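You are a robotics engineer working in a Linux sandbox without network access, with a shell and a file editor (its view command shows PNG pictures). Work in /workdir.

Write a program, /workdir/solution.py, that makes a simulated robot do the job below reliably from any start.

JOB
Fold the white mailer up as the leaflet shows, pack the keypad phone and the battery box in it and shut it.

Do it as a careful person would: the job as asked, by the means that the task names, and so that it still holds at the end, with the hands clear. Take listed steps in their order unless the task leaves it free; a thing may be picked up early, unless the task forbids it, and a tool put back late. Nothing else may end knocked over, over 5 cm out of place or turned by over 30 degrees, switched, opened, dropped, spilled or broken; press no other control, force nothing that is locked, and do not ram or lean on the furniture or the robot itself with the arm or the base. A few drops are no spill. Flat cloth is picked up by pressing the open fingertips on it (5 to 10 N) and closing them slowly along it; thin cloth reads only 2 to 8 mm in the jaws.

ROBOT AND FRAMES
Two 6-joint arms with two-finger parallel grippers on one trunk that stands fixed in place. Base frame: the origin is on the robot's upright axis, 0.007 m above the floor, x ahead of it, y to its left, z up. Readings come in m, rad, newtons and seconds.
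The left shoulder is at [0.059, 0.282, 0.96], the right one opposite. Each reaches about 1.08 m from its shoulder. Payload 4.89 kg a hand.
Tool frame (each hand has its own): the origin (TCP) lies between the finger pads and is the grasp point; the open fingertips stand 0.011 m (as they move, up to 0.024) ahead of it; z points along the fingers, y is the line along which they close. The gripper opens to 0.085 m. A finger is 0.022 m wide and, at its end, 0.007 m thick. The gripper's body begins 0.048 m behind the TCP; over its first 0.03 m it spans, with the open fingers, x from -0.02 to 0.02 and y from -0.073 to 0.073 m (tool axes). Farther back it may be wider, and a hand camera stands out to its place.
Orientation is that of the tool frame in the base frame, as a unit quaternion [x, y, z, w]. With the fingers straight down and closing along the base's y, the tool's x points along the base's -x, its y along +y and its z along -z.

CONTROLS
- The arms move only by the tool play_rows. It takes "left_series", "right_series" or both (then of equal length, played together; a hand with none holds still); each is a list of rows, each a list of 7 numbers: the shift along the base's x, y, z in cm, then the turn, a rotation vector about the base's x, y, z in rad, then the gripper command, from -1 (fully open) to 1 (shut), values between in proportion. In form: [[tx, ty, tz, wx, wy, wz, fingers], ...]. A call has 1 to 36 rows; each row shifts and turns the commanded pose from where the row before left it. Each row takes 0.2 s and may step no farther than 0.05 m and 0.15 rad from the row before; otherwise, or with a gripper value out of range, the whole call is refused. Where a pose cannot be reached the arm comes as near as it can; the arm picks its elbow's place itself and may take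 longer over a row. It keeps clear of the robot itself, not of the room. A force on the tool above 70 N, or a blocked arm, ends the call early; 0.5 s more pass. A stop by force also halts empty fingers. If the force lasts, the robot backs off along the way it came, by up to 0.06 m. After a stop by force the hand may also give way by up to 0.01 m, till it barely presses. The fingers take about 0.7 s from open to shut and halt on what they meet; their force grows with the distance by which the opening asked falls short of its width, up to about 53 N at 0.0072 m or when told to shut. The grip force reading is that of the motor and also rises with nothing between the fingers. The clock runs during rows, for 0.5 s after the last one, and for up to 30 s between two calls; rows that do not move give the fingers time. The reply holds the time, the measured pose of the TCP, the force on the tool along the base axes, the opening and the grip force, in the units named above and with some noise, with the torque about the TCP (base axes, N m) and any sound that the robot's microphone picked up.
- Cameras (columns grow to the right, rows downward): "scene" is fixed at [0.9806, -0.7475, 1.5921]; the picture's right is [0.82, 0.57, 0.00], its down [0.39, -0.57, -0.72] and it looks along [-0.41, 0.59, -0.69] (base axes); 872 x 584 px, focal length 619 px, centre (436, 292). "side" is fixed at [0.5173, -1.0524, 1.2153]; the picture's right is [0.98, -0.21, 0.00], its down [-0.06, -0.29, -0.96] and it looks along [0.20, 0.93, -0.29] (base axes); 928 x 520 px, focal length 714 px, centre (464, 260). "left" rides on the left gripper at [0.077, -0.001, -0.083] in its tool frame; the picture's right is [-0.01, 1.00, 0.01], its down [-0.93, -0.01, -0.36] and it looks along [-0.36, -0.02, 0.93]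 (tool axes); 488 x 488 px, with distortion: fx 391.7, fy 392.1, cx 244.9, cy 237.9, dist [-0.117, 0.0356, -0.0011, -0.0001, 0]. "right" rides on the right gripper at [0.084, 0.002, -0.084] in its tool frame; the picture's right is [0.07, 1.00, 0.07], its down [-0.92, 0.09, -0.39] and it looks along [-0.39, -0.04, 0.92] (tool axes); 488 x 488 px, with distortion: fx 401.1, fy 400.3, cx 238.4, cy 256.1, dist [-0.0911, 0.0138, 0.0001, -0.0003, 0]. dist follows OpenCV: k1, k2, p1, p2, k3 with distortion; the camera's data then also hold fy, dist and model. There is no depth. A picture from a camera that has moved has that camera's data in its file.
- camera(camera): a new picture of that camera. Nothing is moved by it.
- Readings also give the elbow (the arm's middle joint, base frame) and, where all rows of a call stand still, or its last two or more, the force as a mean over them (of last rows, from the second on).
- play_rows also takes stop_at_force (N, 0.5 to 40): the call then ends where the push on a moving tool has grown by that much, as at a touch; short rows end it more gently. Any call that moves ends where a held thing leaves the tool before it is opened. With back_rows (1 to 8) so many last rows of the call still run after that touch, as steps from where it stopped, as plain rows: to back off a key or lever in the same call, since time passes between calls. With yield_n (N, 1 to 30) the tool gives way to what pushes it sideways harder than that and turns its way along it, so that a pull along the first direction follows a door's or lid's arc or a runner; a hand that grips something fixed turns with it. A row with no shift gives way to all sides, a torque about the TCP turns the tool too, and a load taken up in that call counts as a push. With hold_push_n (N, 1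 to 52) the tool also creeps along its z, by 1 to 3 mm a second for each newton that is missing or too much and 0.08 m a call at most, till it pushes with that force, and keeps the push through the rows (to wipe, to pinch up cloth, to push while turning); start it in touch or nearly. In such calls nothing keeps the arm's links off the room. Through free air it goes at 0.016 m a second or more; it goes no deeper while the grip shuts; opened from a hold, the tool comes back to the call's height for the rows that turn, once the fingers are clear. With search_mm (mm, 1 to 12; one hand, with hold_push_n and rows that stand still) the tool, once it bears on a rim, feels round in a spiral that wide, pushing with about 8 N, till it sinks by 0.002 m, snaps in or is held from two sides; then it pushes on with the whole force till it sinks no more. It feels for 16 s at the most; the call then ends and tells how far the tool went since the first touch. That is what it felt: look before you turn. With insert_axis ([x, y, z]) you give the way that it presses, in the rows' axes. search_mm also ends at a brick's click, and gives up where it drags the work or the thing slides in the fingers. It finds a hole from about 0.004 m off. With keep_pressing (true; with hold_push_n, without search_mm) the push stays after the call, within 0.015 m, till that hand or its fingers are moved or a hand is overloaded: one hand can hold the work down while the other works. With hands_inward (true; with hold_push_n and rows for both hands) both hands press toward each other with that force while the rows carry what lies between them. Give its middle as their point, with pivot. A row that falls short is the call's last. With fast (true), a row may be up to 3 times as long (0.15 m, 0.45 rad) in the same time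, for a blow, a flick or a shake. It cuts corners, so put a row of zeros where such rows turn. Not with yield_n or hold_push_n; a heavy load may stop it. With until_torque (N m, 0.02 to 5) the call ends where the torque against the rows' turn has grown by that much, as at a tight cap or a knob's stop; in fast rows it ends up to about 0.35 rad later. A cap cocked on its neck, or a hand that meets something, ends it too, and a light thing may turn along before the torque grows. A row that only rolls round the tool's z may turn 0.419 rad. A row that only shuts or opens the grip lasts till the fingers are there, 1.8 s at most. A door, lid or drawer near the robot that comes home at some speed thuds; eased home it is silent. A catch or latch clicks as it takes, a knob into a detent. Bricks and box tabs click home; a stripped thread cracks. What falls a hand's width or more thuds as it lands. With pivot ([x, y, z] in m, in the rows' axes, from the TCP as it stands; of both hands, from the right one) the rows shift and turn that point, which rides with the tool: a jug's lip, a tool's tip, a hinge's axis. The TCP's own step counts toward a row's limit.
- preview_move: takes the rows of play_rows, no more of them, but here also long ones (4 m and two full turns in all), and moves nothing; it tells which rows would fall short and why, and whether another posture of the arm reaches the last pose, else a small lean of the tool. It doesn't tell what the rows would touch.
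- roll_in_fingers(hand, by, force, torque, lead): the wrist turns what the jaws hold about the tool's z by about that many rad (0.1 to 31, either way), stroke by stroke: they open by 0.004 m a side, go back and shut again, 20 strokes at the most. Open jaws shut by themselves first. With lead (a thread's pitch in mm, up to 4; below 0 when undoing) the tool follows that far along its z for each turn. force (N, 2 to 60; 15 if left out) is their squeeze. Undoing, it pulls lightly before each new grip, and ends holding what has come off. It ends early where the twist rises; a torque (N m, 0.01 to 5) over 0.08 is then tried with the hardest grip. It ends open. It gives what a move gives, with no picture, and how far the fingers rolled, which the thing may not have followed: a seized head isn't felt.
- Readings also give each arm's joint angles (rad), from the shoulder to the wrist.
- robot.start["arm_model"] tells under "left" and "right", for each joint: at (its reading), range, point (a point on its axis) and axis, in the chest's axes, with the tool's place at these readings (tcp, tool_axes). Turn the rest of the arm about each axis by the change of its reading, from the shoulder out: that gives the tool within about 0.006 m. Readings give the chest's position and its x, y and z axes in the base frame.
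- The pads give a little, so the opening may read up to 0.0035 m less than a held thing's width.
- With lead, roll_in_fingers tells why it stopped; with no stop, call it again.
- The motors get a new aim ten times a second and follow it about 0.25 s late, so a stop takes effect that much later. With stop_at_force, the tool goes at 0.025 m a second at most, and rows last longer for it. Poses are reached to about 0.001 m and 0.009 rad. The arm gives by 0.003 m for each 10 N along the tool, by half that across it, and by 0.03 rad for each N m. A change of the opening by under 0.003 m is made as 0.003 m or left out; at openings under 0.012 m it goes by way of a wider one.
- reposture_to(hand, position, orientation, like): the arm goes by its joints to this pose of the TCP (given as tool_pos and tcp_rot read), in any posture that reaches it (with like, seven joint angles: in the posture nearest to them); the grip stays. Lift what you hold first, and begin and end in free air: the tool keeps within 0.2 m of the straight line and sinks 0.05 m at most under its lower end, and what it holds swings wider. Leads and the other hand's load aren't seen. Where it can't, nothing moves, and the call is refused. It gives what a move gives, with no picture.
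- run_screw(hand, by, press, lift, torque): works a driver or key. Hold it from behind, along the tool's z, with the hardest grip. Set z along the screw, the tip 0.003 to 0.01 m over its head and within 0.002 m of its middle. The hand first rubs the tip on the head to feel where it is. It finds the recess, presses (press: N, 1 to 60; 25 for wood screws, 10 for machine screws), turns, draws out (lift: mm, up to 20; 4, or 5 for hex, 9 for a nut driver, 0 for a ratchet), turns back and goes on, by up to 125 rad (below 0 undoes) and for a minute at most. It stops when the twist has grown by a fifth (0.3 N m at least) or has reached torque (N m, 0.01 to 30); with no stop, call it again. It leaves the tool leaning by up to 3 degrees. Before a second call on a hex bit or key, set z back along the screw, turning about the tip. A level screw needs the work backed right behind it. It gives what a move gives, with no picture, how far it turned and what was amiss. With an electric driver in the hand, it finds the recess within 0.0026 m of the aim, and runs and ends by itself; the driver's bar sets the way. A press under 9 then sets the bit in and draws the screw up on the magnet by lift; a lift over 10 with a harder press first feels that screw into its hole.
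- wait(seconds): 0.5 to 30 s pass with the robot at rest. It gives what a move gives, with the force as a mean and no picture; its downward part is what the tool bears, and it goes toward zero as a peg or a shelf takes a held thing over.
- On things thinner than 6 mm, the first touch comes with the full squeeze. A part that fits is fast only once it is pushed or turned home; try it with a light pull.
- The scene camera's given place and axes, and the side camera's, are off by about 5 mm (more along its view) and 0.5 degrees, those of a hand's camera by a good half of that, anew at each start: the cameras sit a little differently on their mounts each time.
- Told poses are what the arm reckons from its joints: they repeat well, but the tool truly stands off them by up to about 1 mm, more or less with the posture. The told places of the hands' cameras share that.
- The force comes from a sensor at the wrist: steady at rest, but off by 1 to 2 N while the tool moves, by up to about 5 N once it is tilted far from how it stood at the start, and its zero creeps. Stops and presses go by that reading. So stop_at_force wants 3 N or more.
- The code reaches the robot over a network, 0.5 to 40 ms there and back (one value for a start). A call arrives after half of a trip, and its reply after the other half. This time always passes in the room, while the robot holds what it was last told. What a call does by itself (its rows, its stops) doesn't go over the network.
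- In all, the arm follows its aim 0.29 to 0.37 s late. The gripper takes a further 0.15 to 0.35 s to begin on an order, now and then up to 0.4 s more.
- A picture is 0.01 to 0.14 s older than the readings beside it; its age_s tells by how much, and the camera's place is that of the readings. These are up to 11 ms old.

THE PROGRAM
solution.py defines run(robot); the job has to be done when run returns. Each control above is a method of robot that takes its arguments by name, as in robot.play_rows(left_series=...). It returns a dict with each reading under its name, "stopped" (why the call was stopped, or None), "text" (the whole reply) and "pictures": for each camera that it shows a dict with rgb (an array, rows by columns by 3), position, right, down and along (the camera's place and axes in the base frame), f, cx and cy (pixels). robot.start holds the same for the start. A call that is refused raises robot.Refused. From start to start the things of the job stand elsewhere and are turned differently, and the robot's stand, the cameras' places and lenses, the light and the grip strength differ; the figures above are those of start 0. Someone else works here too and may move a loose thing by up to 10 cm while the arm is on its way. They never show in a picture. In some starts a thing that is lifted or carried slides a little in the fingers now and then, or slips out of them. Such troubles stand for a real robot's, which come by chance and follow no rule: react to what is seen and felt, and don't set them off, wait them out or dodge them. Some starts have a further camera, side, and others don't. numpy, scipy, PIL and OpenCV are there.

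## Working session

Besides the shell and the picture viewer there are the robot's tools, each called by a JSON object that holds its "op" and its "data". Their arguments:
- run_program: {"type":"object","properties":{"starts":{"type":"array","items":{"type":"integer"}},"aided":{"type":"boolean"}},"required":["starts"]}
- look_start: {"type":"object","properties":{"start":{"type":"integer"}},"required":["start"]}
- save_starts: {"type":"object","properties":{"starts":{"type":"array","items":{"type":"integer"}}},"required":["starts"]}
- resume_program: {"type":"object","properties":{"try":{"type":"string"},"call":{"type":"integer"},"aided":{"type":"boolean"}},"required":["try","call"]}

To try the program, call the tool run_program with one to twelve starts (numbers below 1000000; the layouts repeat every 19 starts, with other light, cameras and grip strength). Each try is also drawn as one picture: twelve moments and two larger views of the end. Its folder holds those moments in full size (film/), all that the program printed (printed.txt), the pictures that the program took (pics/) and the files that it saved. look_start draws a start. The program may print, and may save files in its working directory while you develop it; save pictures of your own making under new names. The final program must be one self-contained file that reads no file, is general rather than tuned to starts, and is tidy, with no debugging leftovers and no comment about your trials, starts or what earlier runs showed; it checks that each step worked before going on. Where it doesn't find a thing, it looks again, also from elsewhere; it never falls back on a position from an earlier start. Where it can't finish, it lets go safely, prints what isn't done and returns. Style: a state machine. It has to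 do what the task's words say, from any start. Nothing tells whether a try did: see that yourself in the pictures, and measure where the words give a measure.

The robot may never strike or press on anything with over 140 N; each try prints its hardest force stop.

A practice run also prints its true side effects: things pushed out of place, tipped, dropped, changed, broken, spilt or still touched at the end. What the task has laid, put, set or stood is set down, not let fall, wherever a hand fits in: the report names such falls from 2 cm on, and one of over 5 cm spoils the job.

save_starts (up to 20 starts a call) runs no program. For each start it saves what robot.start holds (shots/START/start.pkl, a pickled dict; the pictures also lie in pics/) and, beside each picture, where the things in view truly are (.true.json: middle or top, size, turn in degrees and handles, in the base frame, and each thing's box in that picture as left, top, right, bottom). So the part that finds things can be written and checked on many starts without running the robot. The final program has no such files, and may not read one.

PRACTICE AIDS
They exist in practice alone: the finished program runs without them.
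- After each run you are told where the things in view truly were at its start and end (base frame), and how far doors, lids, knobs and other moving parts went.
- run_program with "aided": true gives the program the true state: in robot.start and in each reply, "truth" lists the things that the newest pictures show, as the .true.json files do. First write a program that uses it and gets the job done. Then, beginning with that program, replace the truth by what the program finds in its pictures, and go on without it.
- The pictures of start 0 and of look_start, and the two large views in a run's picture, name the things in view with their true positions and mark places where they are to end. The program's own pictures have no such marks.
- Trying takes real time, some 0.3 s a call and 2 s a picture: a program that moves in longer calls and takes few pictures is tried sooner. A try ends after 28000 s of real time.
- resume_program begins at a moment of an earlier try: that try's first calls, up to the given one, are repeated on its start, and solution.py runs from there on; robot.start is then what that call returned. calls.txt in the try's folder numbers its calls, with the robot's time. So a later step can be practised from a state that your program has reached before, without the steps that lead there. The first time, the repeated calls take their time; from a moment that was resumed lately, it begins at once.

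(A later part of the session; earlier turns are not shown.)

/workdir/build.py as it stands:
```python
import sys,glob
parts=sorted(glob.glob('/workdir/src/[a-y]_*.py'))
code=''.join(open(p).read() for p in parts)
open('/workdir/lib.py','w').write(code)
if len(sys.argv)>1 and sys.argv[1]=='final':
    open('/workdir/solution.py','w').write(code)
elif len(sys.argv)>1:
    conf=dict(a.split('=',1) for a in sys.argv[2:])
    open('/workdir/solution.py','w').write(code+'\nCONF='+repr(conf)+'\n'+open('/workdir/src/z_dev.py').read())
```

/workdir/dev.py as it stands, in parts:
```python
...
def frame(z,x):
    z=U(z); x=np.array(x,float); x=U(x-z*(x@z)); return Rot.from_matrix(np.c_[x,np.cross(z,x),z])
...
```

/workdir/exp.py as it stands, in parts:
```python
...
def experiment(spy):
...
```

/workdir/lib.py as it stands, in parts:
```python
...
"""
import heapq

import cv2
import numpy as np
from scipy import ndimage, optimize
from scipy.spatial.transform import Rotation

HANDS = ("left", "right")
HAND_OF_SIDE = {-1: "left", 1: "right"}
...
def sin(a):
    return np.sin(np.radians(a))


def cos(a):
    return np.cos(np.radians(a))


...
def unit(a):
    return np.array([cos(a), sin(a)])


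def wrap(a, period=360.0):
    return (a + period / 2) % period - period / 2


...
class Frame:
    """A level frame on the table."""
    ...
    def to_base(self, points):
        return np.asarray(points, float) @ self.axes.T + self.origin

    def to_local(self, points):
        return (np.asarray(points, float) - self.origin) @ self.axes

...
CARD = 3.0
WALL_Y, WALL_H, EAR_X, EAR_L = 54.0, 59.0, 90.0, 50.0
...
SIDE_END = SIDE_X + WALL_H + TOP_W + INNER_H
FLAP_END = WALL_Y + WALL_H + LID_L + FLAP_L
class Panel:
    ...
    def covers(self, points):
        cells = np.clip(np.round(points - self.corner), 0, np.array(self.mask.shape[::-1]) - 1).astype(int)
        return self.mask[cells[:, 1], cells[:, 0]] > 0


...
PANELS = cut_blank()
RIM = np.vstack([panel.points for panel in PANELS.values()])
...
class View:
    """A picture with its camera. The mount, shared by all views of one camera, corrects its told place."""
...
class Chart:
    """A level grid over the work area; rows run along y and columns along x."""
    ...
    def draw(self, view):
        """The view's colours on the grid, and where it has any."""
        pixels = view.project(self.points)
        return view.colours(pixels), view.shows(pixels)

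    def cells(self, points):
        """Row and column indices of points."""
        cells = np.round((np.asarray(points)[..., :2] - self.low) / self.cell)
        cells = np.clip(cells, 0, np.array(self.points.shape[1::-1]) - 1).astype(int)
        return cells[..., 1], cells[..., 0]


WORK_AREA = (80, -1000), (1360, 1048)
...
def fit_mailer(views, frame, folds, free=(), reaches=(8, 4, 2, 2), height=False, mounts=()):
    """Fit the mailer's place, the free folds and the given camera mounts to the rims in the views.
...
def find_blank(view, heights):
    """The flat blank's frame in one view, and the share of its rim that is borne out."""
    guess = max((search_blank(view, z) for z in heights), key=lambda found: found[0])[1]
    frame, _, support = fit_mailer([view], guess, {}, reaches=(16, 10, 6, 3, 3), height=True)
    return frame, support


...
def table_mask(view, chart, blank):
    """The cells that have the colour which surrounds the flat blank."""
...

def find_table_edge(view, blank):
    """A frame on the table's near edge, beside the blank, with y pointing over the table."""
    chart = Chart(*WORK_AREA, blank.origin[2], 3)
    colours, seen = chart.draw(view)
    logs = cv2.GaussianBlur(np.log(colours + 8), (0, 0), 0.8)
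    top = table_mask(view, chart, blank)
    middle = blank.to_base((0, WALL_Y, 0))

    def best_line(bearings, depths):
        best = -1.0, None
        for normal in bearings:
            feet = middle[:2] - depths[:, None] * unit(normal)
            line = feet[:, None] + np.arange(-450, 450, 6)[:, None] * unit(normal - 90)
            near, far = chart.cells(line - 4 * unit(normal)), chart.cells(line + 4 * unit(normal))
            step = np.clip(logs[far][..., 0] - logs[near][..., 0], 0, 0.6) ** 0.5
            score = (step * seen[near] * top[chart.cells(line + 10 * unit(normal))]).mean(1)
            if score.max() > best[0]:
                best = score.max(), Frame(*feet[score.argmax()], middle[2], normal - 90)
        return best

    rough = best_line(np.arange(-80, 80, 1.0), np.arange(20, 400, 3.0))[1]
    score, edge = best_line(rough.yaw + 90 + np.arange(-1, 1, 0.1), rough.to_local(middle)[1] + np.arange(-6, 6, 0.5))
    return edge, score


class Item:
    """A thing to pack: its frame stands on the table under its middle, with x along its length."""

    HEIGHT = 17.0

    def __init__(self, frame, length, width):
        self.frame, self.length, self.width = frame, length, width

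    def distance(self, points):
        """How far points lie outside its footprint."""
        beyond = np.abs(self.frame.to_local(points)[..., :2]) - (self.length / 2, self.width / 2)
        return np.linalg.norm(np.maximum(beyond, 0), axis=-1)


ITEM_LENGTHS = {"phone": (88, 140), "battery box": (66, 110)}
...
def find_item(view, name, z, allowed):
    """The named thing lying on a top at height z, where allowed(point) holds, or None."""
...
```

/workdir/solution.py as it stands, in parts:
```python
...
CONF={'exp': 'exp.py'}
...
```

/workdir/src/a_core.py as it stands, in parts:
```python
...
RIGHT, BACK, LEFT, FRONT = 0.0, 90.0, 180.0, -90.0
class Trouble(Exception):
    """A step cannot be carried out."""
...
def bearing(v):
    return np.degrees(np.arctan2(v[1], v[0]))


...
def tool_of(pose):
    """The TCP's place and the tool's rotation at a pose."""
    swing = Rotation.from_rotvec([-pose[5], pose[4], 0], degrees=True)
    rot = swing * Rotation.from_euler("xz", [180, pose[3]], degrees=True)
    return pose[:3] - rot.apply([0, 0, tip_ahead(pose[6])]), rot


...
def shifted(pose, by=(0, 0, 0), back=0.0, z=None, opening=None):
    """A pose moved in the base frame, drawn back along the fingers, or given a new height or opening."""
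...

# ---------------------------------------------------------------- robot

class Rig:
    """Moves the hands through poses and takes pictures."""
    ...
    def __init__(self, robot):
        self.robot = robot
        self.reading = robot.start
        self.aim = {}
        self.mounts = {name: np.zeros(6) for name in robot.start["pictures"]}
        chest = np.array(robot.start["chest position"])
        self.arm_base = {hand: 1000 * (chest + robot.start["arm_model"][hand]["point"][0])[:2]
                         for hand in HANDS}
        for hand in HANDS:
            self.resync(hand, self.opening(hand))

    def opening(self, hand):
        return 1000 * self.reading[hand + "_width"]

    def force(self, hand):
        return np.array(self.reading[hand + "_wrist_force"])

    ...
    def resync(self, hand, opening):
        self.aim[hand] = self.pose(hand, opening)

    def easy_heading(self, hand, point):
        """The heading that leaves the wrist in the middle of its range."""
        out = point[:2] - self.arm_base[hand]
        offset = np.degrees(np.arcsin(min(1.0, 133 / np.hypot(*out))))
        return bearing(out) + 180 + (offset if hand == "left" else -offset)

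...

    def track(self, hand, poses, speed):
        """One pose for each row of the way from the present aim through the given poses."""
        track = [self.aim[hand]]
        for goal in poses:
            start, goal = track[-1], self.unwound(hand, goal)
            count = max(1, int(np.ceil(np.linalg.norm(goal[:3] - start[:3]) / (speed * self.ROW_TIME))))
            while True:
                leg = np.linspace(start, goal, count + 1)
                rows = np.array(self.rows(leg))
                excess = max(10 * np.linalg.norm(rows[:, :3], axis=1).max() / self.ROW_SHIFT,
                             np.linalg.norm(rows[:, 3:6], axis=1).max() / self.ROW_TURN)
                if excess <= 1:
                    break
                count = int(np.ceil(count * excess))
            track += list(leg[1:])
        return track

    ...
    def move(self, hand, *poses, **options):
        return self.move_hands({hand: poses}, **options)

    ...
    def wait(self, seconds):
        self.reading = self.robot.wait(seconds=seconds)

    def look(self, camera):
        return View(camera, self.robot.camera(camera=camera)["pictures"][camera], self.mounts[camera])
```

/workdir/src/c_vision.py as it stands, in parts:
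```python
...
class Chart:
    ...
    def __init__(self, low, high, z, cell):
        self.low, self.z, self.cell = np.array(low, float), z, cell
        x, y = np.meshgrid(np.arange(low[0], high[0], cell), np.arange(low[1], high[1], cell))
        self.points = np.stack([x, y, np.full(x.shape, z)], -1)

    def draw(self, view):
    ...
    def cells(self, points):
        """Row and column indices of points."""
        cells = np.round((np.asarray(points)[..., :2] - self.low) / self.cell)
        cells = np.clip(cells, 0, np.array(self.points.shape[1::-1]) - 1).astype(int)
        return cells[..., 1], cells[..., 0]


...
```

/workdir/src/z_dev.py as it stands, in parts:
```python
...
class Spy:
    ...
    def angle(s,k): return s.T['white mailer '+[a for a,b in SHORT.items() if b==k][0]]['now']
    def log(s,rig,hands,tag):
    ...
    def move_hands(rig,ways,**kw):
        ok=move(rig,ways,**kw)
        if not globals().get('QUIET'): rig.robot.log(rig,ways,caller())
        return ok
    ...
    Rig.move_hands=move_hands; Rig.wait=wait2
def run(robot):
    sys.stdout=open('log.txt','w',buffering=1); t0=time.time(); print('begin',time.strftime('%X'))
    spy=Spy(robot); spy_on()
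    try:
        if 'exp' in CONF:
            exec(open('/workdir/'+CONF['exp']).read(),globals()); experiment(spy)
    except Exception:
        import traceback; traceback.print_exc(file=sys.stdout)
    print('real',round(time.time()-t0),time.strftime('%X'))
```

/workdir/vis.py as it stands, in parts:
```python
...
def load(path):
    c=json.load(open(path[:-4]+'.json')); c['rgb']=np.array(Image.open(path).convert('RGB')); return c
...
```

View /workdir/v/o.png

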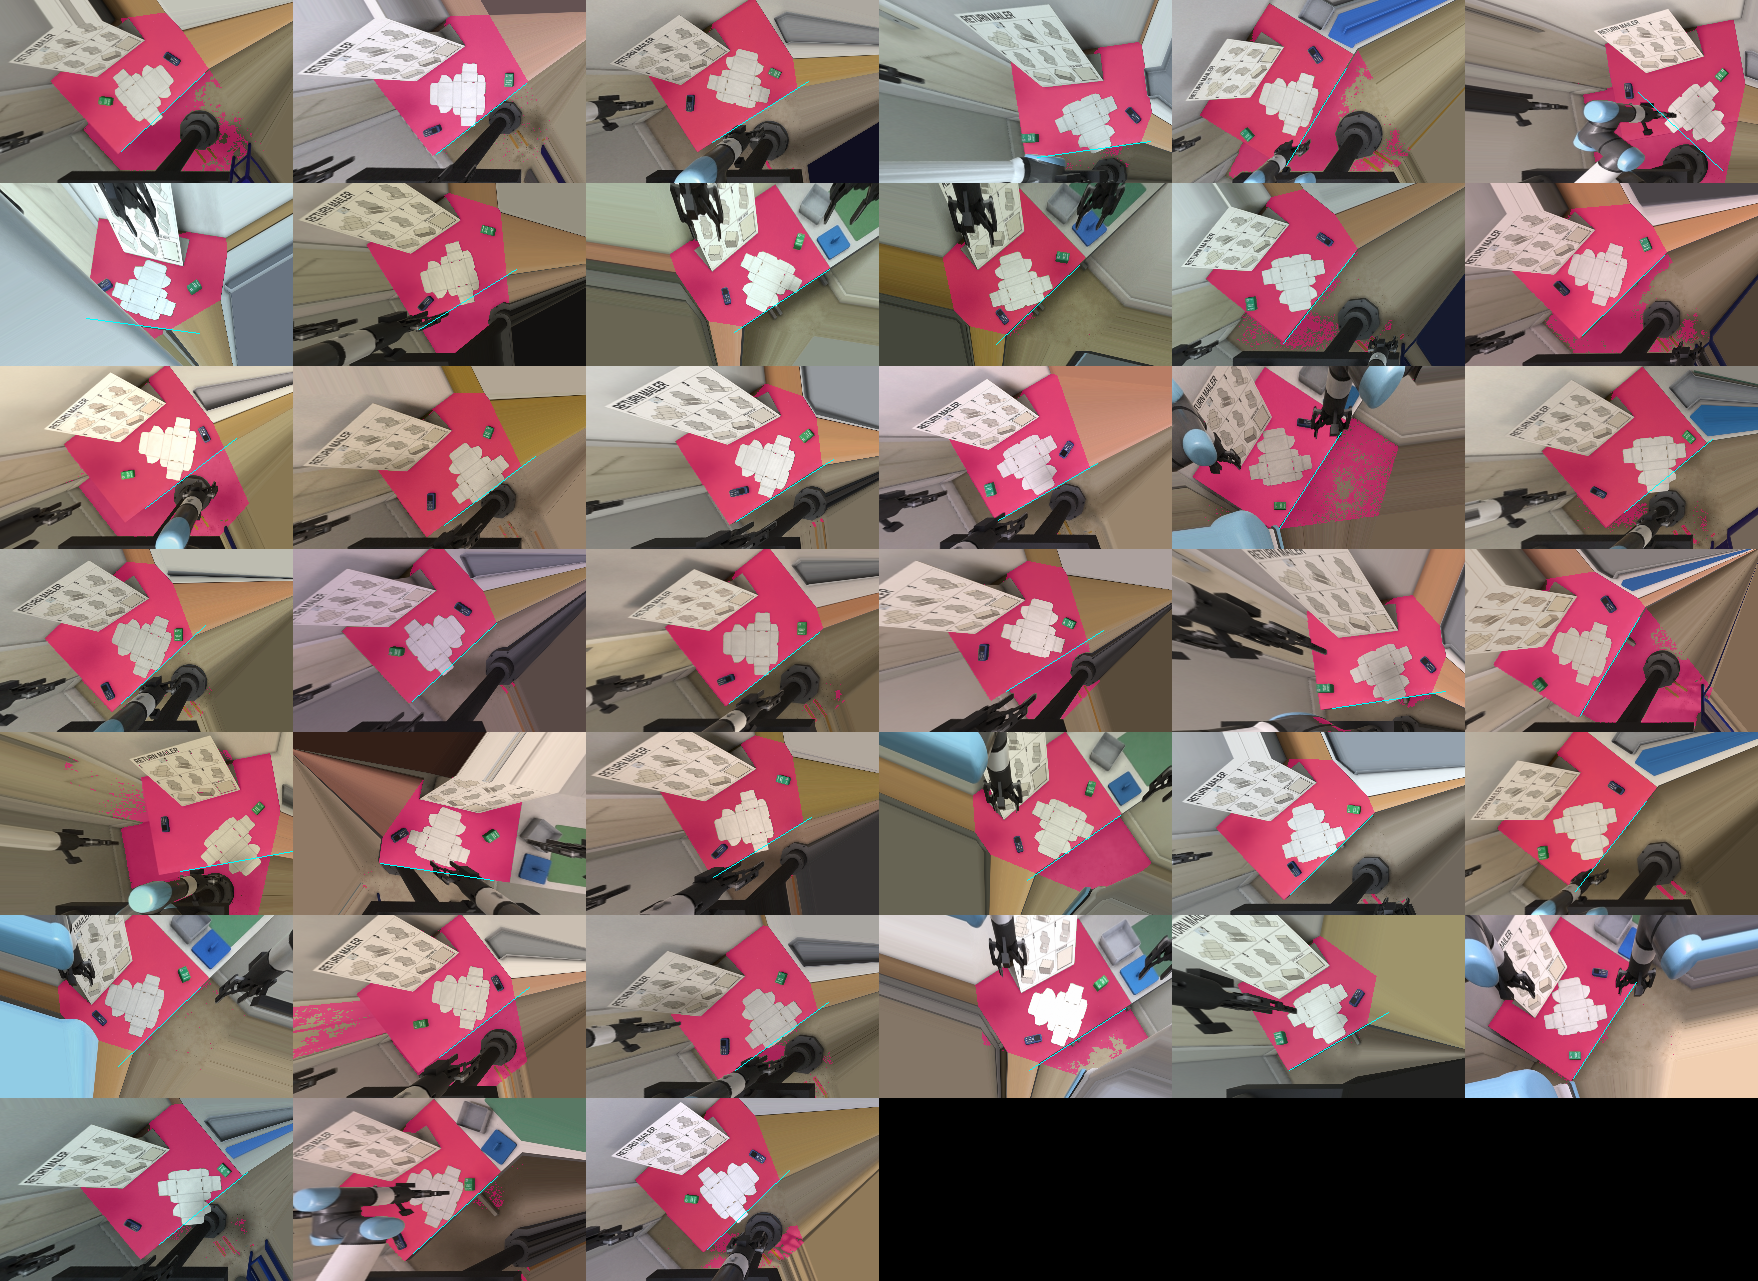

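```bash
cd /workdir && python3 - <<'E'
s=open('src/d_table.py').read()
a=s.index('def find_table_edge'); b=s.index('class Item')
s=s[:a]+'''class Table:
    """The top round the flat blank. Its edge frame lies on the near edge, with y pointing over the top."""

    def __init__(self, views, blank):
        self.chart = chart = Chart(*WORK_AREA, blank.origin[2], 3)
        local = blank.to_local(chart.points).reshape(-1, 3)[:, :2]
        card = np.any([panel.covers(local) for panel in PANELS.values()], 0).reshape(chart.points.shape[:2])
        card = ndimage.binary_dilation(card, iterations=4)
        self.layers = []
        for view in views:
            colours, seen = chart.draw(view)
            logs = cv2.GaussianBlur(np.log(colours + 8), (0, 0), 0.8)
            self.layers.append((logs, seen & ~card, table_mask(view, chart, blank)))
        middle = blank.to_base((0, WALL_Y, 0))
        rough = self.best_border(middle, np.arange(-80, 80, 1.0), np.arange(20, 400, 3.0))[1]
        self.clarity, self.edge = self.best_border(middle, rough.yaw + 90 + np.arange(-1, 1, 0.1),
                                                   rough.to_local(middle)[1] + np.arange(-6, 6, 0.5))
        bare = np.any([top for _, _, top in self.layers], 0) | card
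        for normal in (self.edge.yaw, self.edge.yaw + 180):
            clarity, end = self.best_border(self.edge.to_base((0, 200, 0)), [normal], np.arange(150, 700, 3.0), 200)
            if clarity > 0.3:
                bare &= end.to_local(chart.points)[..., 1] > 0
        bare = ndimage.binary_closing(bare, iterations=3) | (self.edge.to_local(chart.points)[..., 1] < 10)
        self.room = chart.cell * ndimage.distance_transform_edt(ndimage.binary_fill_holes(bare))

    def best_border(self, point, normals, depths, half_length=450):
        """The straight line, at one of the depths short of the point, along which the top most clearly ends."""
        best = -1.0, None
        for normal in normals:
            feet = point[:2] - depths[:, None] * unit(normal)
            line = feet[:, None] + np.arange(-half_length, half_length, 6)[:, None] * unit(normal - 90)
            near, far, farther = (self.chart.cells(line + by * unit(normal)) for by in (-4, 4, 10))
            total, count = 0, 0
            for logs, seen, top in self.layers:
                step = np.linalg.norm(logs[far] - logs[near], axis=-1)
                total = total + step / (step + 0.4) * (seen[near] & seen[far] & top[farther])
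                count = count + seen[near]
            score = total.sum(1) / (count.sum(1) + half_length / 6)
            if score.max() > best[0]:
                best = score.max(), Frame(*feet[score.argmax()], point[2], normal - 90)
        return best

    def room_at(self, points):
        """How far points are from anything that stands on the top, or from its ends."""
        return self.room[self.chart.cells(points)]


'''+s[b:]
open('src/d_table.py','w').write(s)
s=open('src/a_core.py').read()
s=s.replace("import heapq\n\n","").replace("from scipy import ndimage, optimize\n","from scipy import ndimage, sparse\n")
open('src/a_core.py','w').write(s)
E
cat > src/e_plan.py <<'E'


# ---------------------------------------------------------------- sliding the flat blank into place
# Two shut fingertips in opposite inner corners cage the blank, so that it follows the hands.

OVERHANG = 26.0
CAGE_CORNER = np.array([145.0, 66.5])
CAGES = [np.array(signs) for signs in ((1, 1), (1, -1), (-1, 1), (-1, -1))]
UPRIGHT_REACH = 330.0, 900.0


def distance_to_segment(points, a, b):
    run = b - a
    share = np.clip(((points - a) * run).sum(-1) / (run * run).sum(-1), 0, 1)
    return np.linalg.norm(points - a - share[..., None] * run, axis=-1)


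def crowding(points, table, items):
    """How much too near the points along the last but one axis come to fixed things, and to the loose ones."""
    fixed = np.maximum(20 - table.room_at(points), 0).sum(-1)
    loose = sum(np.maximum(22 - item.distance(points), 0).max(-1) for item in items)
    return fixed + loose


def working_outline():
    """Points that must be free while the blank is folded: its rim, and room for fingers at its ends."""
    ends = [(side * (SIDE_END + 35), y) for side in (-1, 1) for y in (-30, 0, 30)]
    return np.vstack([RIM[::5], ends, [(x, FLAP_END + 25) for x in (-50, 0, 50)]])


def plan_slide(blank, table, items, arm_base):
    """The cheapest way to a working place at the table's edge: a list of (cage, frames), or None.

    A cage is given by the signs of the right hand's corner.
    """
    start = table.edge.to_local(blank.origin)
    goal_depth = WALL_Y + WALL_H - OVERHANG
    us, vs, yaws = start[0] + np.arange(-400, 401, 20), goal_depth + np.arange(0, 241, 20), np.arange(-180, 180, 7.5)
    u, v, yaw = np.meshgrid(us, vs, yaws, indexing="ij")

    def placed(points):
        x, y = np.transpose(points)
        c, s = cos(yaw)[..., None], sin(yaw)[..., None]
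        along = u[..., None] + c * x - s * y
        return table.edge.to_base(np.stack([along, v[..., None] + s * x + c * y, 0 * along], -1))

    def span(hand, points):
        return np.linalg.norm(points[..., :2] - arm_base[hand], axis=-1)

    first = (len(us) // 2, np.abs(vs - start[1]).argmin(), np.abs(wrap(yaws + table.edge.yaw - blank.yaw)).argmin())
    toll = 1 + (crowding(placed(RIM[::5]), table, items) / 2) ** 2
    node = np.arange((len(CAGES) + 1) * u.size).reshape(-1, *u.shape)
    links = []
    for layer, cage in zip(node, CAGES):
        tips = dict(zip(HANDS, np.moveaxis(placed([-cage * CAGE_CORNER, cage * CAGE_CORNER]), -2, 0)))
        able = np.ones(u.shape, bool)
        for hand, other in (HANDS, HANDS[::-1]):
            able &= (span(hand, tips[hand]) > UPRIGHT_REACH[0]) & (span(hand, tips[hand]) < UPRIGHT_REACH[1] - 20)
            able &= table.edge.to_local(tips[hand])[..., 1] > 12
            able &= distance_to_segment(tips[hand][..., :2], arm_base[other], tips[other][..., :2]) > 210
        able &= tips["left"][..., 1] > tips["right"][..., 1] - 100
        links.append((layer[able], node[-1][able], np.full(able.sum(), 25.0)))
        for axis in range(3):
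            both = able & np.roll(able, 1, axis) & ((axis == 2) | (np.indices(u.shape)[axis] > 0))
            links.append((layer[both], np.roll(layer, 1, axis)[both], (toll + np.roll(toll, 1, axis))[both] / 2))
    tails, heads, tolls = map(np.concatenate, zip(*links))
    graph = sparse.csr_matrix((tolls, (tails, heads)), shape=(node.size, node.size))
    cost, before = sparse.csgraph.dijkstra(graph, False, node[-1][first], return_predecessors=True)

    goals = np.s_[:, 0, len(yaws) // 2]
    strain = sum(np.maximum(span(hand, placed([(0, 110)])[goals])[:, 0] - 740, 0) ** 2
                 + np.maximum(400 - span(hand, placed([(side * SIDE_END, 0)])[goals])[:, 0], 0) ** 2
                 for side, hand in HAND_OF_SIDE.items())
    total = cost[node[-1][goals]] + strain / 30 + 2 * crowding(placed(working_outline())[goals], table, items) ** 2
    if not np.isfinite(total.min()):
        return None
    legs, at = [], node[-1][goals][total.argmin()]
    while at >= 0:
        layer, *cell = np.unravel_index(at, node.shape)
        if layer == len(CAGES):
            frames = []
        else:
            if not frames:
                legs.insert(0, (CAGES[layer], frames))
            cell = tuple(cell)
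            frames.insert(0, Frame(*table.edge.to_base((u[cell], v[cell], 0)), table.edge.yaw + yaw[cell]))
        at = before[at]
    return legs
E
python3 build.py; cat > t_plan.py <<'E'
from lib import *
import pickle,json,time,glob
from PIL import Image
ims=[]
for i in range(19):
    s=pickle.load(open(f'shots/{i}/start.pkl','rb')); t=time.time()
    V={c:View(c,s['pictures'][c],np.zeros(6)) for c in s['pictures']}
    f,sup=find_blank(V['scene'],(660,720,780))
    vs=[V['scene'],V['side']]
    f,_,sup=fit_mailer(vs,f,{},reaches=(25,16,8,4,2),height=True,mounts=[v.mount for v in vs])
    tb=Table(vs,f); e=tb.edge
    items=[next((it for v in vs if (it:=find_item(v,n,f.origin[2],lambda p:e.to_local(p)[1]>0 and tb.room_at(p)>0))),None) for n in ITEM_LENGTHS]
    items=[x for x in items if x]
    base={'left':np.array([60,420.]),'right':np.array([60,-420.])}
    legs=plan_slide(f,tb,items,base)
    ch=Chart((150,-900),(1250,700),f.origin[2],4.5); c=np.uint8(ch.draw(vs[0])[0]); mk=tb.room_at(ch.points)==0; c[mk]=c[mk]//3
    px=lambda P:np.int32((P[:,:2]-ch.low)/ch.cell)
    msg=''
    if legs:
        for cage,fr in legs:
            for q in fr[::2]:
                for p in px(q.to_base(np.c_[RIM[::4],0*RIM[::4,0]])): c[min(p[1],c.shape[0]-1),min(p[0],c.shape[1]-1)]=(0,200,255)
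        g=legs[-1][1][-1]
        for p in px(g.to_base(np.c_[RIM,0*RIM[:,0]])): cv2.circle(c,tuple(map(int,p)),1,(255,0,0),-1)
        W=working_outline()
        msg=f"{[len(fr) for _,fr in legs]} goal {g.origin[:2].astype(int)} clear {min(it.distance(q.to_base(np.c_[RIM,0*RIM[:,0]])).min() for it in items for _,fr in legs for q in fr):.0f} work {min(it.distance(g.to_base(np.c_[W,0*W[:,0]])).min() for it in items):.0f} reach {[int(np.linalg.norm(g.to_base((0,y,0))[:2]-base[h])) for y in(110,275) for h in HANDS]}"
    print(i,f'{sup:.2f} {tb.clarity:.2f} {e.yaw+90:.0f}',len(items),msg,f'{time.time()-t:.1f}s')
    ims.append(np.rot90(c)[:,::-1])
ims.append(ims[0]*0)
Image.fromarray(np.vstack([np.hstack(ims[k:k+5]) for k in range(0,20,5)])).save('v/o.png')
E
python3 t_plan.py
```

```text
0 1.00 0.56 43 2 [23] goal [599  10] clear 19 work 21 reach [704, 799, 772, 964] 1.7s
1 1.00 0.49 38 2  1.7s
2 1.00 0.35 33 2 [16] goal [593 -38] clear 15 work 73 reach [742, 765, 825, 930] 1.6s
3 0.99 0.42 8 1 [20, 28] goal [ 384 -352] clear 41 work 146 reach [872, 441, 945, 606] 1.6s
4 1.00 0.46 59 2 [8] goal [566 122] clear 93 work 118 reach [598, 850, 651, 1012] 1.5s
5 0.98 0.37 10 2  1.5s
6 1.00 0.34 -8 2 [7] goal [455  45] clear 13 work 69 reach [638, 675, 786, 791] 1.6s
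7 1.00 0.38 32 2  1.6s
8 1.00 0.50 34 2 [8, 16, 26] goal [ 544 -171] clear 16 work 22 reach [782, 654, 835, 818] 1.5s
9 1.00 0.51 44 2 [43] goal [472 105] clear 0 work 25 reach [547, 777, 624, 941] 1.7s
10 0.99 0.51 52 2 [24, 30] goal [581 101] clear 67 work 115 reach [633, 846, 699, 1011] 1.5s
11 1.00 0.57 44 2 [15] goal [584  52] clear 35 work 38 reach [669, 815, 742, 980] 1.7s
12 1.00 0.44 37 2 [21] goal [ 584 -118] clear 21 work 23 reach [773, 714, 831, 878] 1.7s
13 1.00 0.31 37 2 [7] goal [ 509 -194] clear 41 work 23 reach [767, 611, 806, 775] 1.4s
14 1.00 0.53 33 2 [11] goal [ 591 -340] clear 27 work 17 reach [938, 639, 978, 796] 1.6s
15 1.00 0.45 30 2 [24, 15] goal [538 -67] clear 17 work 24 reach [718, 703, 796, 868] 1.5s
16 1.00 0.52 56 2 [19] goal [659 112] clear 27 work 36 reach [694, 908, 755, 1070] 1.6s
17 0.99 0.46 40 2 [28, 12] goal [ 516 -157] clear 16 work 35 reach [740, 635, 778, 798] 1.5s
18 1.00 0.37 42 2 [13] goal [554  39] clear 18 work 23 reach [652, 785, 724, 950] 1.7s
```

View /workdir/v/o.png

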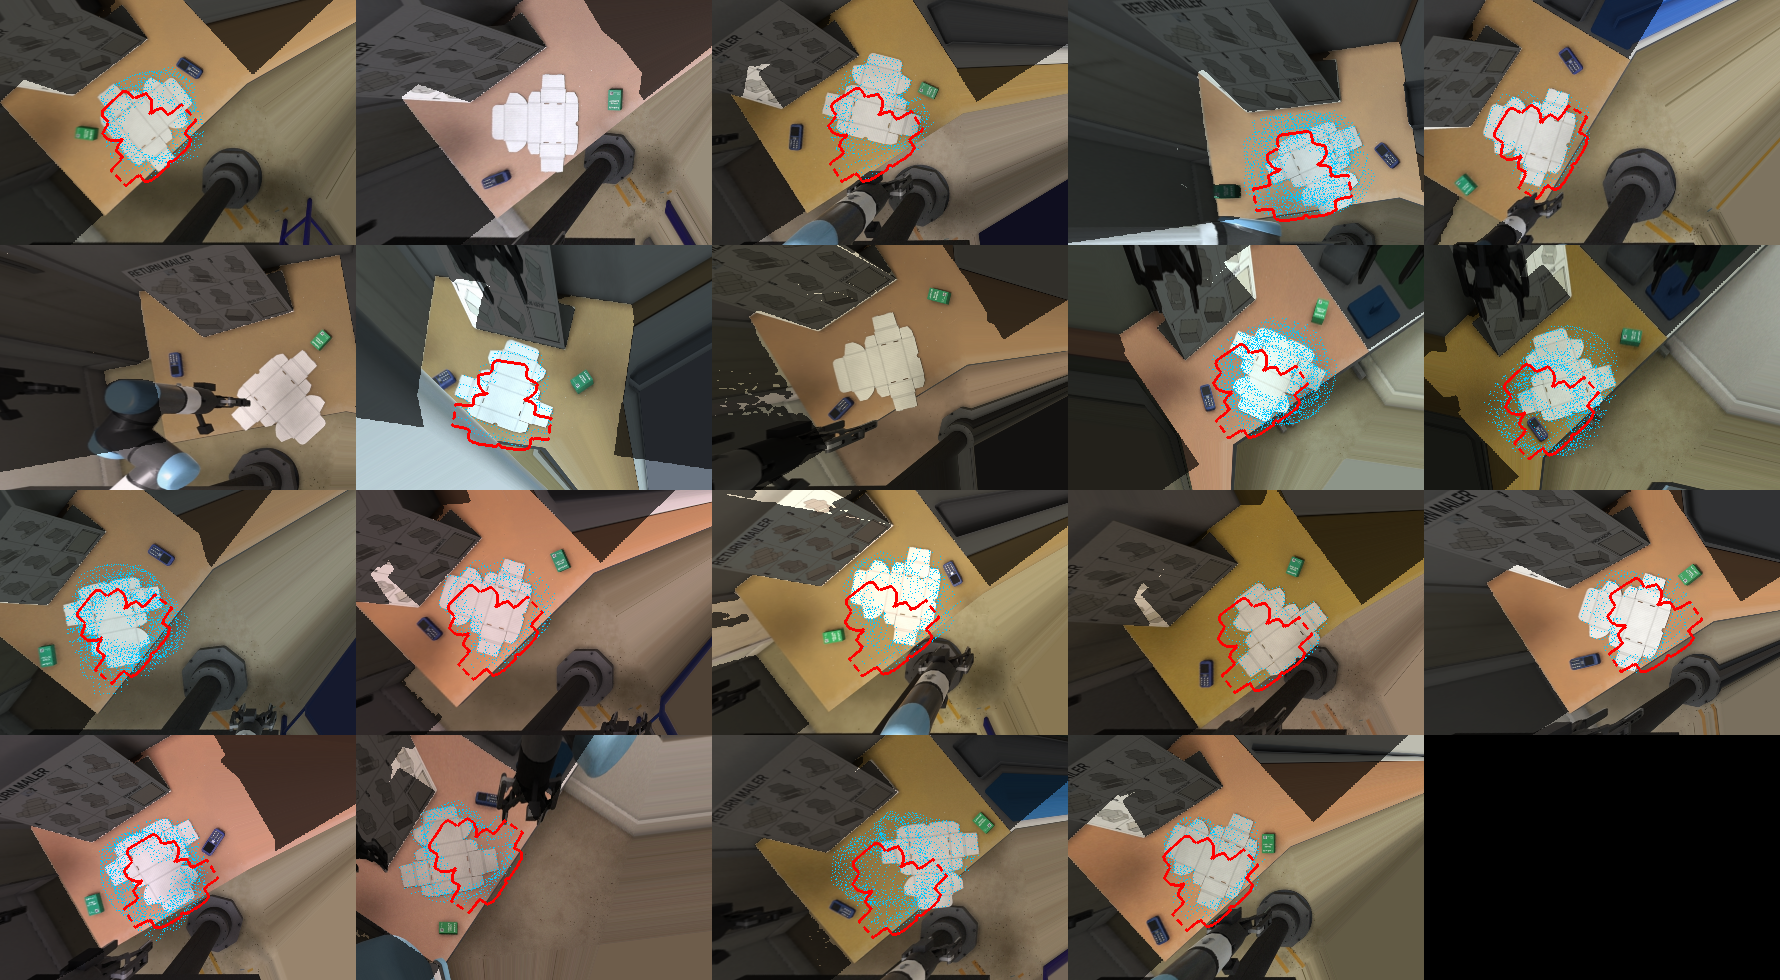

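```bash
cd /workdir
python3 - <<'E'
s=open('src/a_core.py').read()
s=s.replace('''# ---------------------------------------------------------------- robot
''','''def sole(pose):
    """How far the lowest point of the fingertips lies below the point between them."""
    x, y, z = np.abs(tool_of(pose)[1].as_matrix()[2])
    return 8 * x + (pose[6] / 2 + 5) * y + 3 * (np.hypot(x, z) - z)


# ---------------------------------------------------------------- robot
''')
s=s.replace('''        for hand in HANDS:
            self.resync(hand, self.opening(hand))
''','''        self.shoulder_height = 1000 * chest[2]
        for hand in HANDS:
            self.resync(hand, self.opening(hand))
''')
s=s.replace('''    def track(self''','''    def stretch(self, hand, pose):
        """The share of its full length that the arm needs for a pose."""
        tcp, rot = tool_of(pose)
        up = rot.apply([0, 0, -1])
        wrist = tcp + 242 * up
        out = unit(self.easy_heading(hand, wrist) - 180)
        pitch = bearing([up[2], up[:2] @ out])
        return np.hypot((wrist[:2] - self.arm_base[hand]) @ out - 100 * cos(pitch),
                        wrist[2] - self.shoulder_height + 100 * sin(pitch)) / 817

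    def within_reach(self, hand, pose):
        """The pose, leant toward the arm's base as far as is needed to reach it."""
        pose = pose.copy()
        for _ in range(45):
            if self.stretch(hand, pose) < 0.965:
                break
            pose[4:6] += unit(bearing(self.arm_base[hand] - pose[:2]))
        return pose

    def track(self''')
open('src/a_core.py','w').write(s)
s=open('src/z_dev.py').read()
s=s.replace('''experiment(spy)
''','''experiment(spy)
        else:
            job=load_job(spy)
            if 'state' in CONF: job.state=CONF['state']
            while job.state and job.state!=CONF.get('until'):
                print('==',job.state); job.advance(); save_job(spy,job)
''')
s=s.replace("def run(robot):","""def load_job(spy):
    if 'load' in CONF:
        import glob
        t,n=CONF['load'].split(':'); d=Unpick(open(glob.glob(f'/workdir/runs/{t}/s{int(n):03d}_*.pkl')[-1],'rb')).load()
        job=Job.__new__(Job); job.__dict__=d; job.rig.robot=spy; spy.n=int(n)
    else: job=Job(spy)
    spy.job=job; return job
class Pick(pickle.Pickler):
    def persistent_id(s,o): return o.__name__ if isinstance(o,type) and o.__name__ in('Rig','Frame','View','Chart','Table','Item') else None
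class Unpick(pickle.Unpickler):
    def persistent_load(s,n): return globals()[n]
def save_job(spy,job):
    job.rig.robot=None
    with open(f's{spy.n:03d}_{job.state}.pkl','wb') as f: Pick(f).dump(job.__dict__)
    job.rig.robot=spy
def run(robot):""")
open('src/z_dev.py','w').write(s)
s=open('src/d_table.py').read()
s=s.replace("self.layers","layers").replace("self.best_border(","self.best_border(layers, ").replace("def best_border(self, point","def best_border(self, layers, point")
s=s.replace("""np.arange(-1, 1, 0.1),
""","""np.arange(-1, 1, 0.1),
""").replace("[normal], np.arange(150, 700, 3.0), 200)","[normal],\n                                            np.arange(150, 700, 3.0), 200)")
open('src/d_table.py','w').write(s)
s=open('src/c_vision.py').read()
s=s.replace('''        x, y = np.meshgrid(np.arange(low[0], high[0], cell), np.arange(low[1], high[1], cell))
        self.points = np.stack([x, y, np.full(x.shape, z)], -1)
''','''        self.size = ((high - self.low) // cell).astype(int)

    @property
    def points(self):
        x, y = np.meshgrid(*(low + self.cell * np.arange(size) for low, size in zip(self.low, self.size)))
        return np.stack([x, y, np.full(x.shape, self.z)], -1)
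''').replace("np.array(self.points.shape[1::-1]) - 1","self.size - 1")
open('src/c_vision.py','w').write(s)
E
cat > src/f_job.py <<'E'


# ---------------------------------------------------------------- skills

class Bench:
    """What is known of the work, and the moves that several steps share."""

    def __init__(self, robot):
        self.rig = Rig(robot)
        self.box = None
        self.table = None
        self.folds = dict.fromkeys(PANELS, 0.0)
        self.items = {}

    @property
    def fixed_cameras(self):
        return [camera for camera in self.rig.mounts if camera not in HANDS]

    def go(self, hand, *poses, **options):
        self.go_both({hand: poses}, **options)

    def go_both(self, ways, **options):
        if not self.rig.move_hands(ways, **options):
            raise Trouble("a hand did not get through: " + str(self.rig.reading["stopped"] or "out of reach"))

    def way_to(self, hand, pose, clearance):
        """Up to a height over the table, across, and down to the pose."""
        aim, level = self.rig.aim[hand], self.box.origin[2] + clearance
        return [shifted(aim, z=max(aim[2], level)), shifted(pose, z=max(pose[2], level)), pose]

    def rest_pose(self, hand):
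        """Drawn back in front of its shoulder."""
        return np.r_[self.rig.arm_base[hand] + (290, 0), self.rig.shoulder_height + 100, 180, 0, 0, 0]

    def viewpoint(self, hand, target, distance, turn=0.0, lean=0.0):
        """A pose from which the hand's camera looks at the target."""
        heading = self.rig.easy_heading(hand, target) + turn
        pose = np.r_[target, heading, lean * unit(heading), 0]
        for _ in range(40):
            pose[:3] = target + tool_of(pose)[1].apply([0.3 * distance - 80, 0, 107 - 0.95 * distance])
            if self.rig.stretch(hand, pose) < 0.95:
                break
            pose[4:6] += unit(heading - turn)
        return pose

    def feel_top(self, hand, pose):
        """Lower the fingertips from a pose until they touch; the height of what they met."""
        if self.rig.move(hand, shifted(pose, (0, 0, -35)), speed=12, stop_at_force=4):
            raise Trouble("the fingers did not find the table")
        return self.rig.pose(hand, pose[6])[2] - sole(pose)

    def observe(self, *free, hands=()):
        """Look at the mailer, and bring its place and the named folds up to date."""
        views = [self.rig.look(camera) for camera in (*self.fixed_cameras, *hands)]
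        self.box, self.folds, support = fit_mailer(views, self.box, self.folds, free)
        return support

    def aside(self, side):
        """Where a hand waits beside the mailer."""
        hand = HAND_OF_SIDE[side]
        return self.rig.within_reach(hand, self.box.pose((side * 230, -60, 150), FRONT + side * 45, (side * 10, 0)))

    def hold(self, side, x, y, lean=22, force=26):
        """Press the mailer onto the table with one hand's shut fingertips."""
        hand = HAND_OF_SIDE[side]
        pose = self.box.pose((side * x, y, CARD), FRONT, (side * lean, 0))
        pose[2] += sole(pose)
        self.go(hand, *self.way_to(hand, shifted(pose, (0, 0, 5)), 90))
        self.go(hand, shifted(pose, (0, 0, -force / 2.1)), speed=25, still=1)

    def pushing(self, out, across, hinge, angle, radius, lean=0.0, side_lean=0.0):
        """The pose in which the shut fingertips' corner lies against the outside of a panel folded to an angle.

        Flat, the panel runs from its hinge (distance, height) in the direction out.
        """
        corner = hinge + radius * unit(angle) + (CARD / 2 + 3) * unit(angle - 90)
        reach, height = corner - 3 * unit(90 - lean) + 8 * unit(-lean)
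        sideways = np.abs(unit(out + 90))
        return self.box.pose((*(reach * unit(out) + across * sideways), height), FRONT if out == BACK else out,
                             lean * unit(out) + side_lean * sideways)

    def pick_up_end(self, hand, out, across, hinge, length, angle, force=5.0):
        """Press the flat of the shut fingers against a flat panel's end, and lift it round its hinge."""
        def against(a, depth):
            reach, height = (length - depth) * unit(a) + (hinge + 5, -0.7)
            spot = reach * unit(out) + across * np.abs(unit(out + 90))
            return self.box.pose((*spot, height), heading)

        easy = self.rig.easy_heading(hand, self.box.origin) - self.box.yaw
        heading = easy + wrap(out + 90 - easy, 180)
        self.go(hand, *self.way_to(hand, shifted(against(0, -6), (0, 0, 6)), 90))
        self.go(hand, against(0, -6), against(0, 3), speed=30, still=1)
        felt = self.rig.force(hand) @ self.box.axes[:, :2] @ unit(out)
        depth = 3 + np.clip(0.6 * (force - felt), -1.5, 3)
        self.go(hand, against(0, depth), *(against(a, depth + min(a / 15, 1.5)) for a in np.linspace(4, angle, 14)),
                speed=90)
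        return against(angle, depth)
E
cat > src/g_steps.py <<'E'


# ---------------------------------------------------------------- the job

class Job(Bench):
    """The state machine: each state is a method that returns the name of the next."""

    def __init__(self, robot):
        super().__init__(robot)
        self.state = "survey"

    def advance(self):
        self.state = getattr(self, self.state)()

    def survey(self):
        rig = self.rig
        heights = rig.shoulder_height - np.arange(120, 340, 50)
        self.box, support = max((find_blank(rig.look(camera), heights) for camera in self.fixed_cameras),
                                key=lambda found: found[1])
        middle = self.box.to_base((0, WALL_Y, 0))
        views = []
        for hand, other in (HANDS, HANDS[::-1]):
            self.go_both({hand: [self.viewpoint(hand, middle, 520, lean=12)], other: [self.rest_pose(other)]}, still=1)
            views.append(rig.look(hand))
        self.go(HANDS[1], self.rest_pose(HANDS[1]))
        views += map(rig.look, self.fixed_cameras)
        self.box, _, support = fit_mailer(views, self.box, {}, reaches=(25, 16, 8, 4, 2), height=True,
                                          mounts=[view.mount for view in views])
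        self.table = Table(views, self.box)
        for name in ITEM_LENGTHS:
            for view in views:
                self.items[name] = self.items.get(name) or find_item(
                    view, name, self.box.origin[2], lambda p: self.table.edge.to_local(p)[1] > 0 and self.table.room_at(p) > 0)
        print(support, self.table.clarity, {n: i and i.frame.origin for n, i in self.items.items()})
        return "slide_blank"

    def slide_blank(self):
        rig = self.rig
        for cage, frames in plan_slide(self.box, self.table, [i for i in self.items.values() if i], rig.arm_base):
            def caging(side, frame, slack, lift):
                hand = HAND_OF_SIDE[side]
                pose = rig.within_reach(hand, frame.pose((*(side * cage * (CAGE_CORNER + slack)), 0), headings[side]))
                return shifted(pose, z=tops[side] + sole(pose) + lift)

            def twist(side, heading):
                spots = [frame.pose((*(side * cage * CAGE_CORNER), 0), heading) for frame in frames]
                return max(abs(wrap(spot[3] - rig.easy_heading(HAND_OF_SIDE[side], spot))) for spot in spots)

            def both(way, **options):
                self.go_both({hand: way(side) for side, hand in HAND_OF_SIDE.items()}, **options)

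            headings = {side: min((FRONT, BACK), key=lambda heading: twist(side, heading)) for side in (-1, 1)}
            tops = dict.fromkeys((-1, 1), self.box.origin[2])
            loose, tight = (7, 14), (-0.9, -0.4)
            both(lambda side: self.way_to(HAND_OF_SIDE[side], caging(side, self.box, loose, 12), 70))
            for side, hand in HAND_OF_SIDE.items():
                tops[side] = self.feel_top(hand, rig.aim[hand])
            both(lambda side: [caging(side, self.box, slack, -0.5) for slack in (loose, tight)], speed=25)
            both(lambda side: [caging(side, frame, tight, -0.3) for frame in frames], speed=110)
            both(lambda side: [caging(side, frames[-1], (5, 5), lift) for lift in (0, 70)])
            self.box = frames[-1]
            print(self.observe())
        return "measure"

    def measure(self):
        rig = self.rig
        middle = self.box.to_base((0, 30, 0))
        views = []
        for hand, other in (HANDS, HANDS[::-1]):
            self.go(other, self.rest_pose(other))
            for turn, distance, lean in ((-75, 300, 0), (75, 300, 0), (0, 400, 20)):
                self.go(hand, self.viewpoint(hand, middle, distance, turn, lean), still=1)
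                views.append(rig.look(hand))
        self.go(HANDS[1], self.rest_pose(HANDS[1]))
        views += map(rig.look, self.fixed_cameras)
        probe = rig.within_reach("left", self.box.pose((-40, 15, 15), FRONT))
        self.go("left", *self.way_to("left", probe, 90))
        self.box.origin[2] = self.feel_top("left", probe) - CARD
        self.go("left", probe)
        self.box, _, support = fit_mailer(views, self.box, {}, reaches=(10, 6, 3, 2, 2), mounts=list(rig.mounts.values()))
        print(support, self.box.origin, self.box.yaw, rig.mounts)
        return "fold_front"

    def fold_front(self):
        self.hold(-1, 40, 18)
        way = [self.pushing(FRONT, 45, (WALL_Y, CARD / 2), a, 50, np.interp(a, [30, 130], [40, 10]), 8)
               for a in np.linspace(-22, 146, 15)]
        below = shifted(way[0], back=45)
        self.go("right", *self.way_to("right", below, 90), way[0])
        self.go("right", *way[:4], speed=55)
        self.go("right", *way[4:], speed=55)
        self.rig.wait(6)
        self.go("right", *way[-2:7:-1], speed=110)
        self.folds["front"] = 85
        return "raise_back"

    def raise_back(self):
        end = self.pick_up_end("right", BACK, 40, WALL_Y, FLAP_END - WALL_Y, 70)
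        return None
E
python3 build.py dev until=raise_back
```

```text
(no output)
```

{"op": "run_program", "data": {"starts": [15], "aided": true}}

```text
start 15: the program ran to its end; ended at 87 s after 48 calls; force stops 1, the hardest at 70 N; side effects: mailer is still touched; picture: runs/016_start15/film.png
truly, at the start (base frame, m): white mailer middle [0.719, 0.017, 0.75], turned 120.0 degrees; keypad phone middle [0.768, -0.261, 0.757], turned 57.0 degrees; white mailer inside top [0.715, 0.015, 0.751], turned 120.0 degrees; battery box middle [0.491, 0.265, 0.757], turned -75.0 degrees; white mailer right inner wall middle [0.625, 0.18, 0.75], turned to 0.0 degrees (shut 90.0, open 0.0); white mailer right wall top middle [0.641, 0.152, 0.75], turned to 0.0 degrees (shut 90.0, open 0.0); white mailer right outer wall middle [0.658, 0.124, 0.75], turned to -0.0 degrees (shut 90.0, open 0.0); white mailer right front ear middle [0.734, 0.157, 0.75], turned to -0.0 degrees (shut 90.0, open 0.0); white mailer right back ear middle [0.591, 0.075, 0.75], turned to 0.0 degrees (shut 90.0, open 0.0); white mailer tuck flap middle [0.507, -0.104, 0.75], turned to -0.0 degrees (shut 90.0, open 0.0); white mailer left lid wing middle [0.626, -0.155, 0.75], turned to 0.0 degrees (shut 90.0, open 0.0); white mailer lid middle [0.575, -0.065, 0.75], turned to -0.0 degrees (shut 90.0, open 0.0); white mailer right lid wing middle [0.523, 0.025, 0.75], turned to 0.0 degrees (shut 90.0, open 0.0); white mailer left back ear middle [0.704, -0.122, 0.75], turned to 0.0 degrees (shut 90.0, open 0.0); white mailer back wall middle [0.646, -0.024, 0.75], turned to -0.0 degrees (shut 90.0, open 0.0); white mailer front wall middle [0.791, 0.058, 0.75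], turned to 0.0 degrees (shut 90.0, open 0.0)
truly, at the end (base frame, m): white mailer middle [0.538, -0.065, 0.752], turned -59.0 degrees; keypad phone middle [0.768, -0.261, 0.757], turned 57.0 degrees; white mailer inside top [0.541, -0.063, 0.753], turned -59.0 degrees; battery box middle [0.491, 0.265, 0.757], turned -75.0 degrees; white mailer front wall middle [0.466, -0.107, 0.75], turned to -9.7 degrees (shut 90.0, open 0.0); white mailer left outer wall middle [0.475, 0.041, 0.752], turned to 0.8 degrees (shut 90.0, open 0.0); white mailer right front ear middle [0.525, -0.204, 0.751], turned to 1.3 degrees (shut 90.0, open 0.0); white mailer back wall middle [0.61, -0.022, 0.75], turned to 2.2 degrees (shut 90.0, open 0.0); white mailer left back ear middle [0.55, 0.075, 0.75], turned to 0.2 degrees (shut 90.0, open 0.0); white mailer left wall top middle [0.458, 0.07, 0.753], turned to 0.1 degrees (shut 90.0, open 0.0); white mailer left front ear middle [0.409, -0.009, 0.751], turned to 1.4 degrees (shut 90.0, open 0.0); white mailer left inner wall middle [0.442, 0.097, 0.753], turned to 0.0 degrees (shut 90.0, open 0.0); white mailer right outer wall middle [0.6, -0.17, 0.753], turned to 0.8 degrees (shut 90.0, open 0.0); white mailer lid middle [0.68, 0.02, 0.75], turned to 0.0 degrees (shut 90.0, open 0.0); white mailer left lid wing middle [0.628, 0.109, 0.75], turned to 0.1 degrees (shut 90.0, open 0.0); white mailer right wall top middle [0.617, -0.199, 0.753], turned to 0.0 degrees (shut 90.0, open 0.0)
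truly, parts that move: white mailer right inner wall turns from 90 (shut) to 0 (open) degrees: 0 at the start, 0 to 0 on the way, 0 at the end; white mailer right wall top turns from 90 (shut) to 0 (open) degrees: 0 at the start, 0 to 0 on the way, 0 at the end; white mailer right outer wall turns from 90 (shut) to 0 (open) degrees: -0 at the start, -0 to 0.8 on the way, 0.8 at the end; white mailer right front ear turns from 90 (shut) to 0 (open) degrees: -0 at the start, -0 to 1.3 on the way, 1.3 at the end; white mailer right back ear turns from 90 (shut) to 0 (open) degrees: 0 at the start, 0 to 0.5 on the way, 0.5 at the end; white mailer tuck flap turns from 90 (shut) to 0 (open) degrees: -0 at the start, -0 to -0 on the way, -0 at the end; white mailer left lid wing turns from 90 (shut) to 0 (open) degrees: 0 at the start, 0 to 0.1 on the way, 0.1 at the end; white mailer lid turns from 90 (shut) to 0 (open) degrees: -0 at the start, -0 to 0.1 on the way, 0 at the end
```

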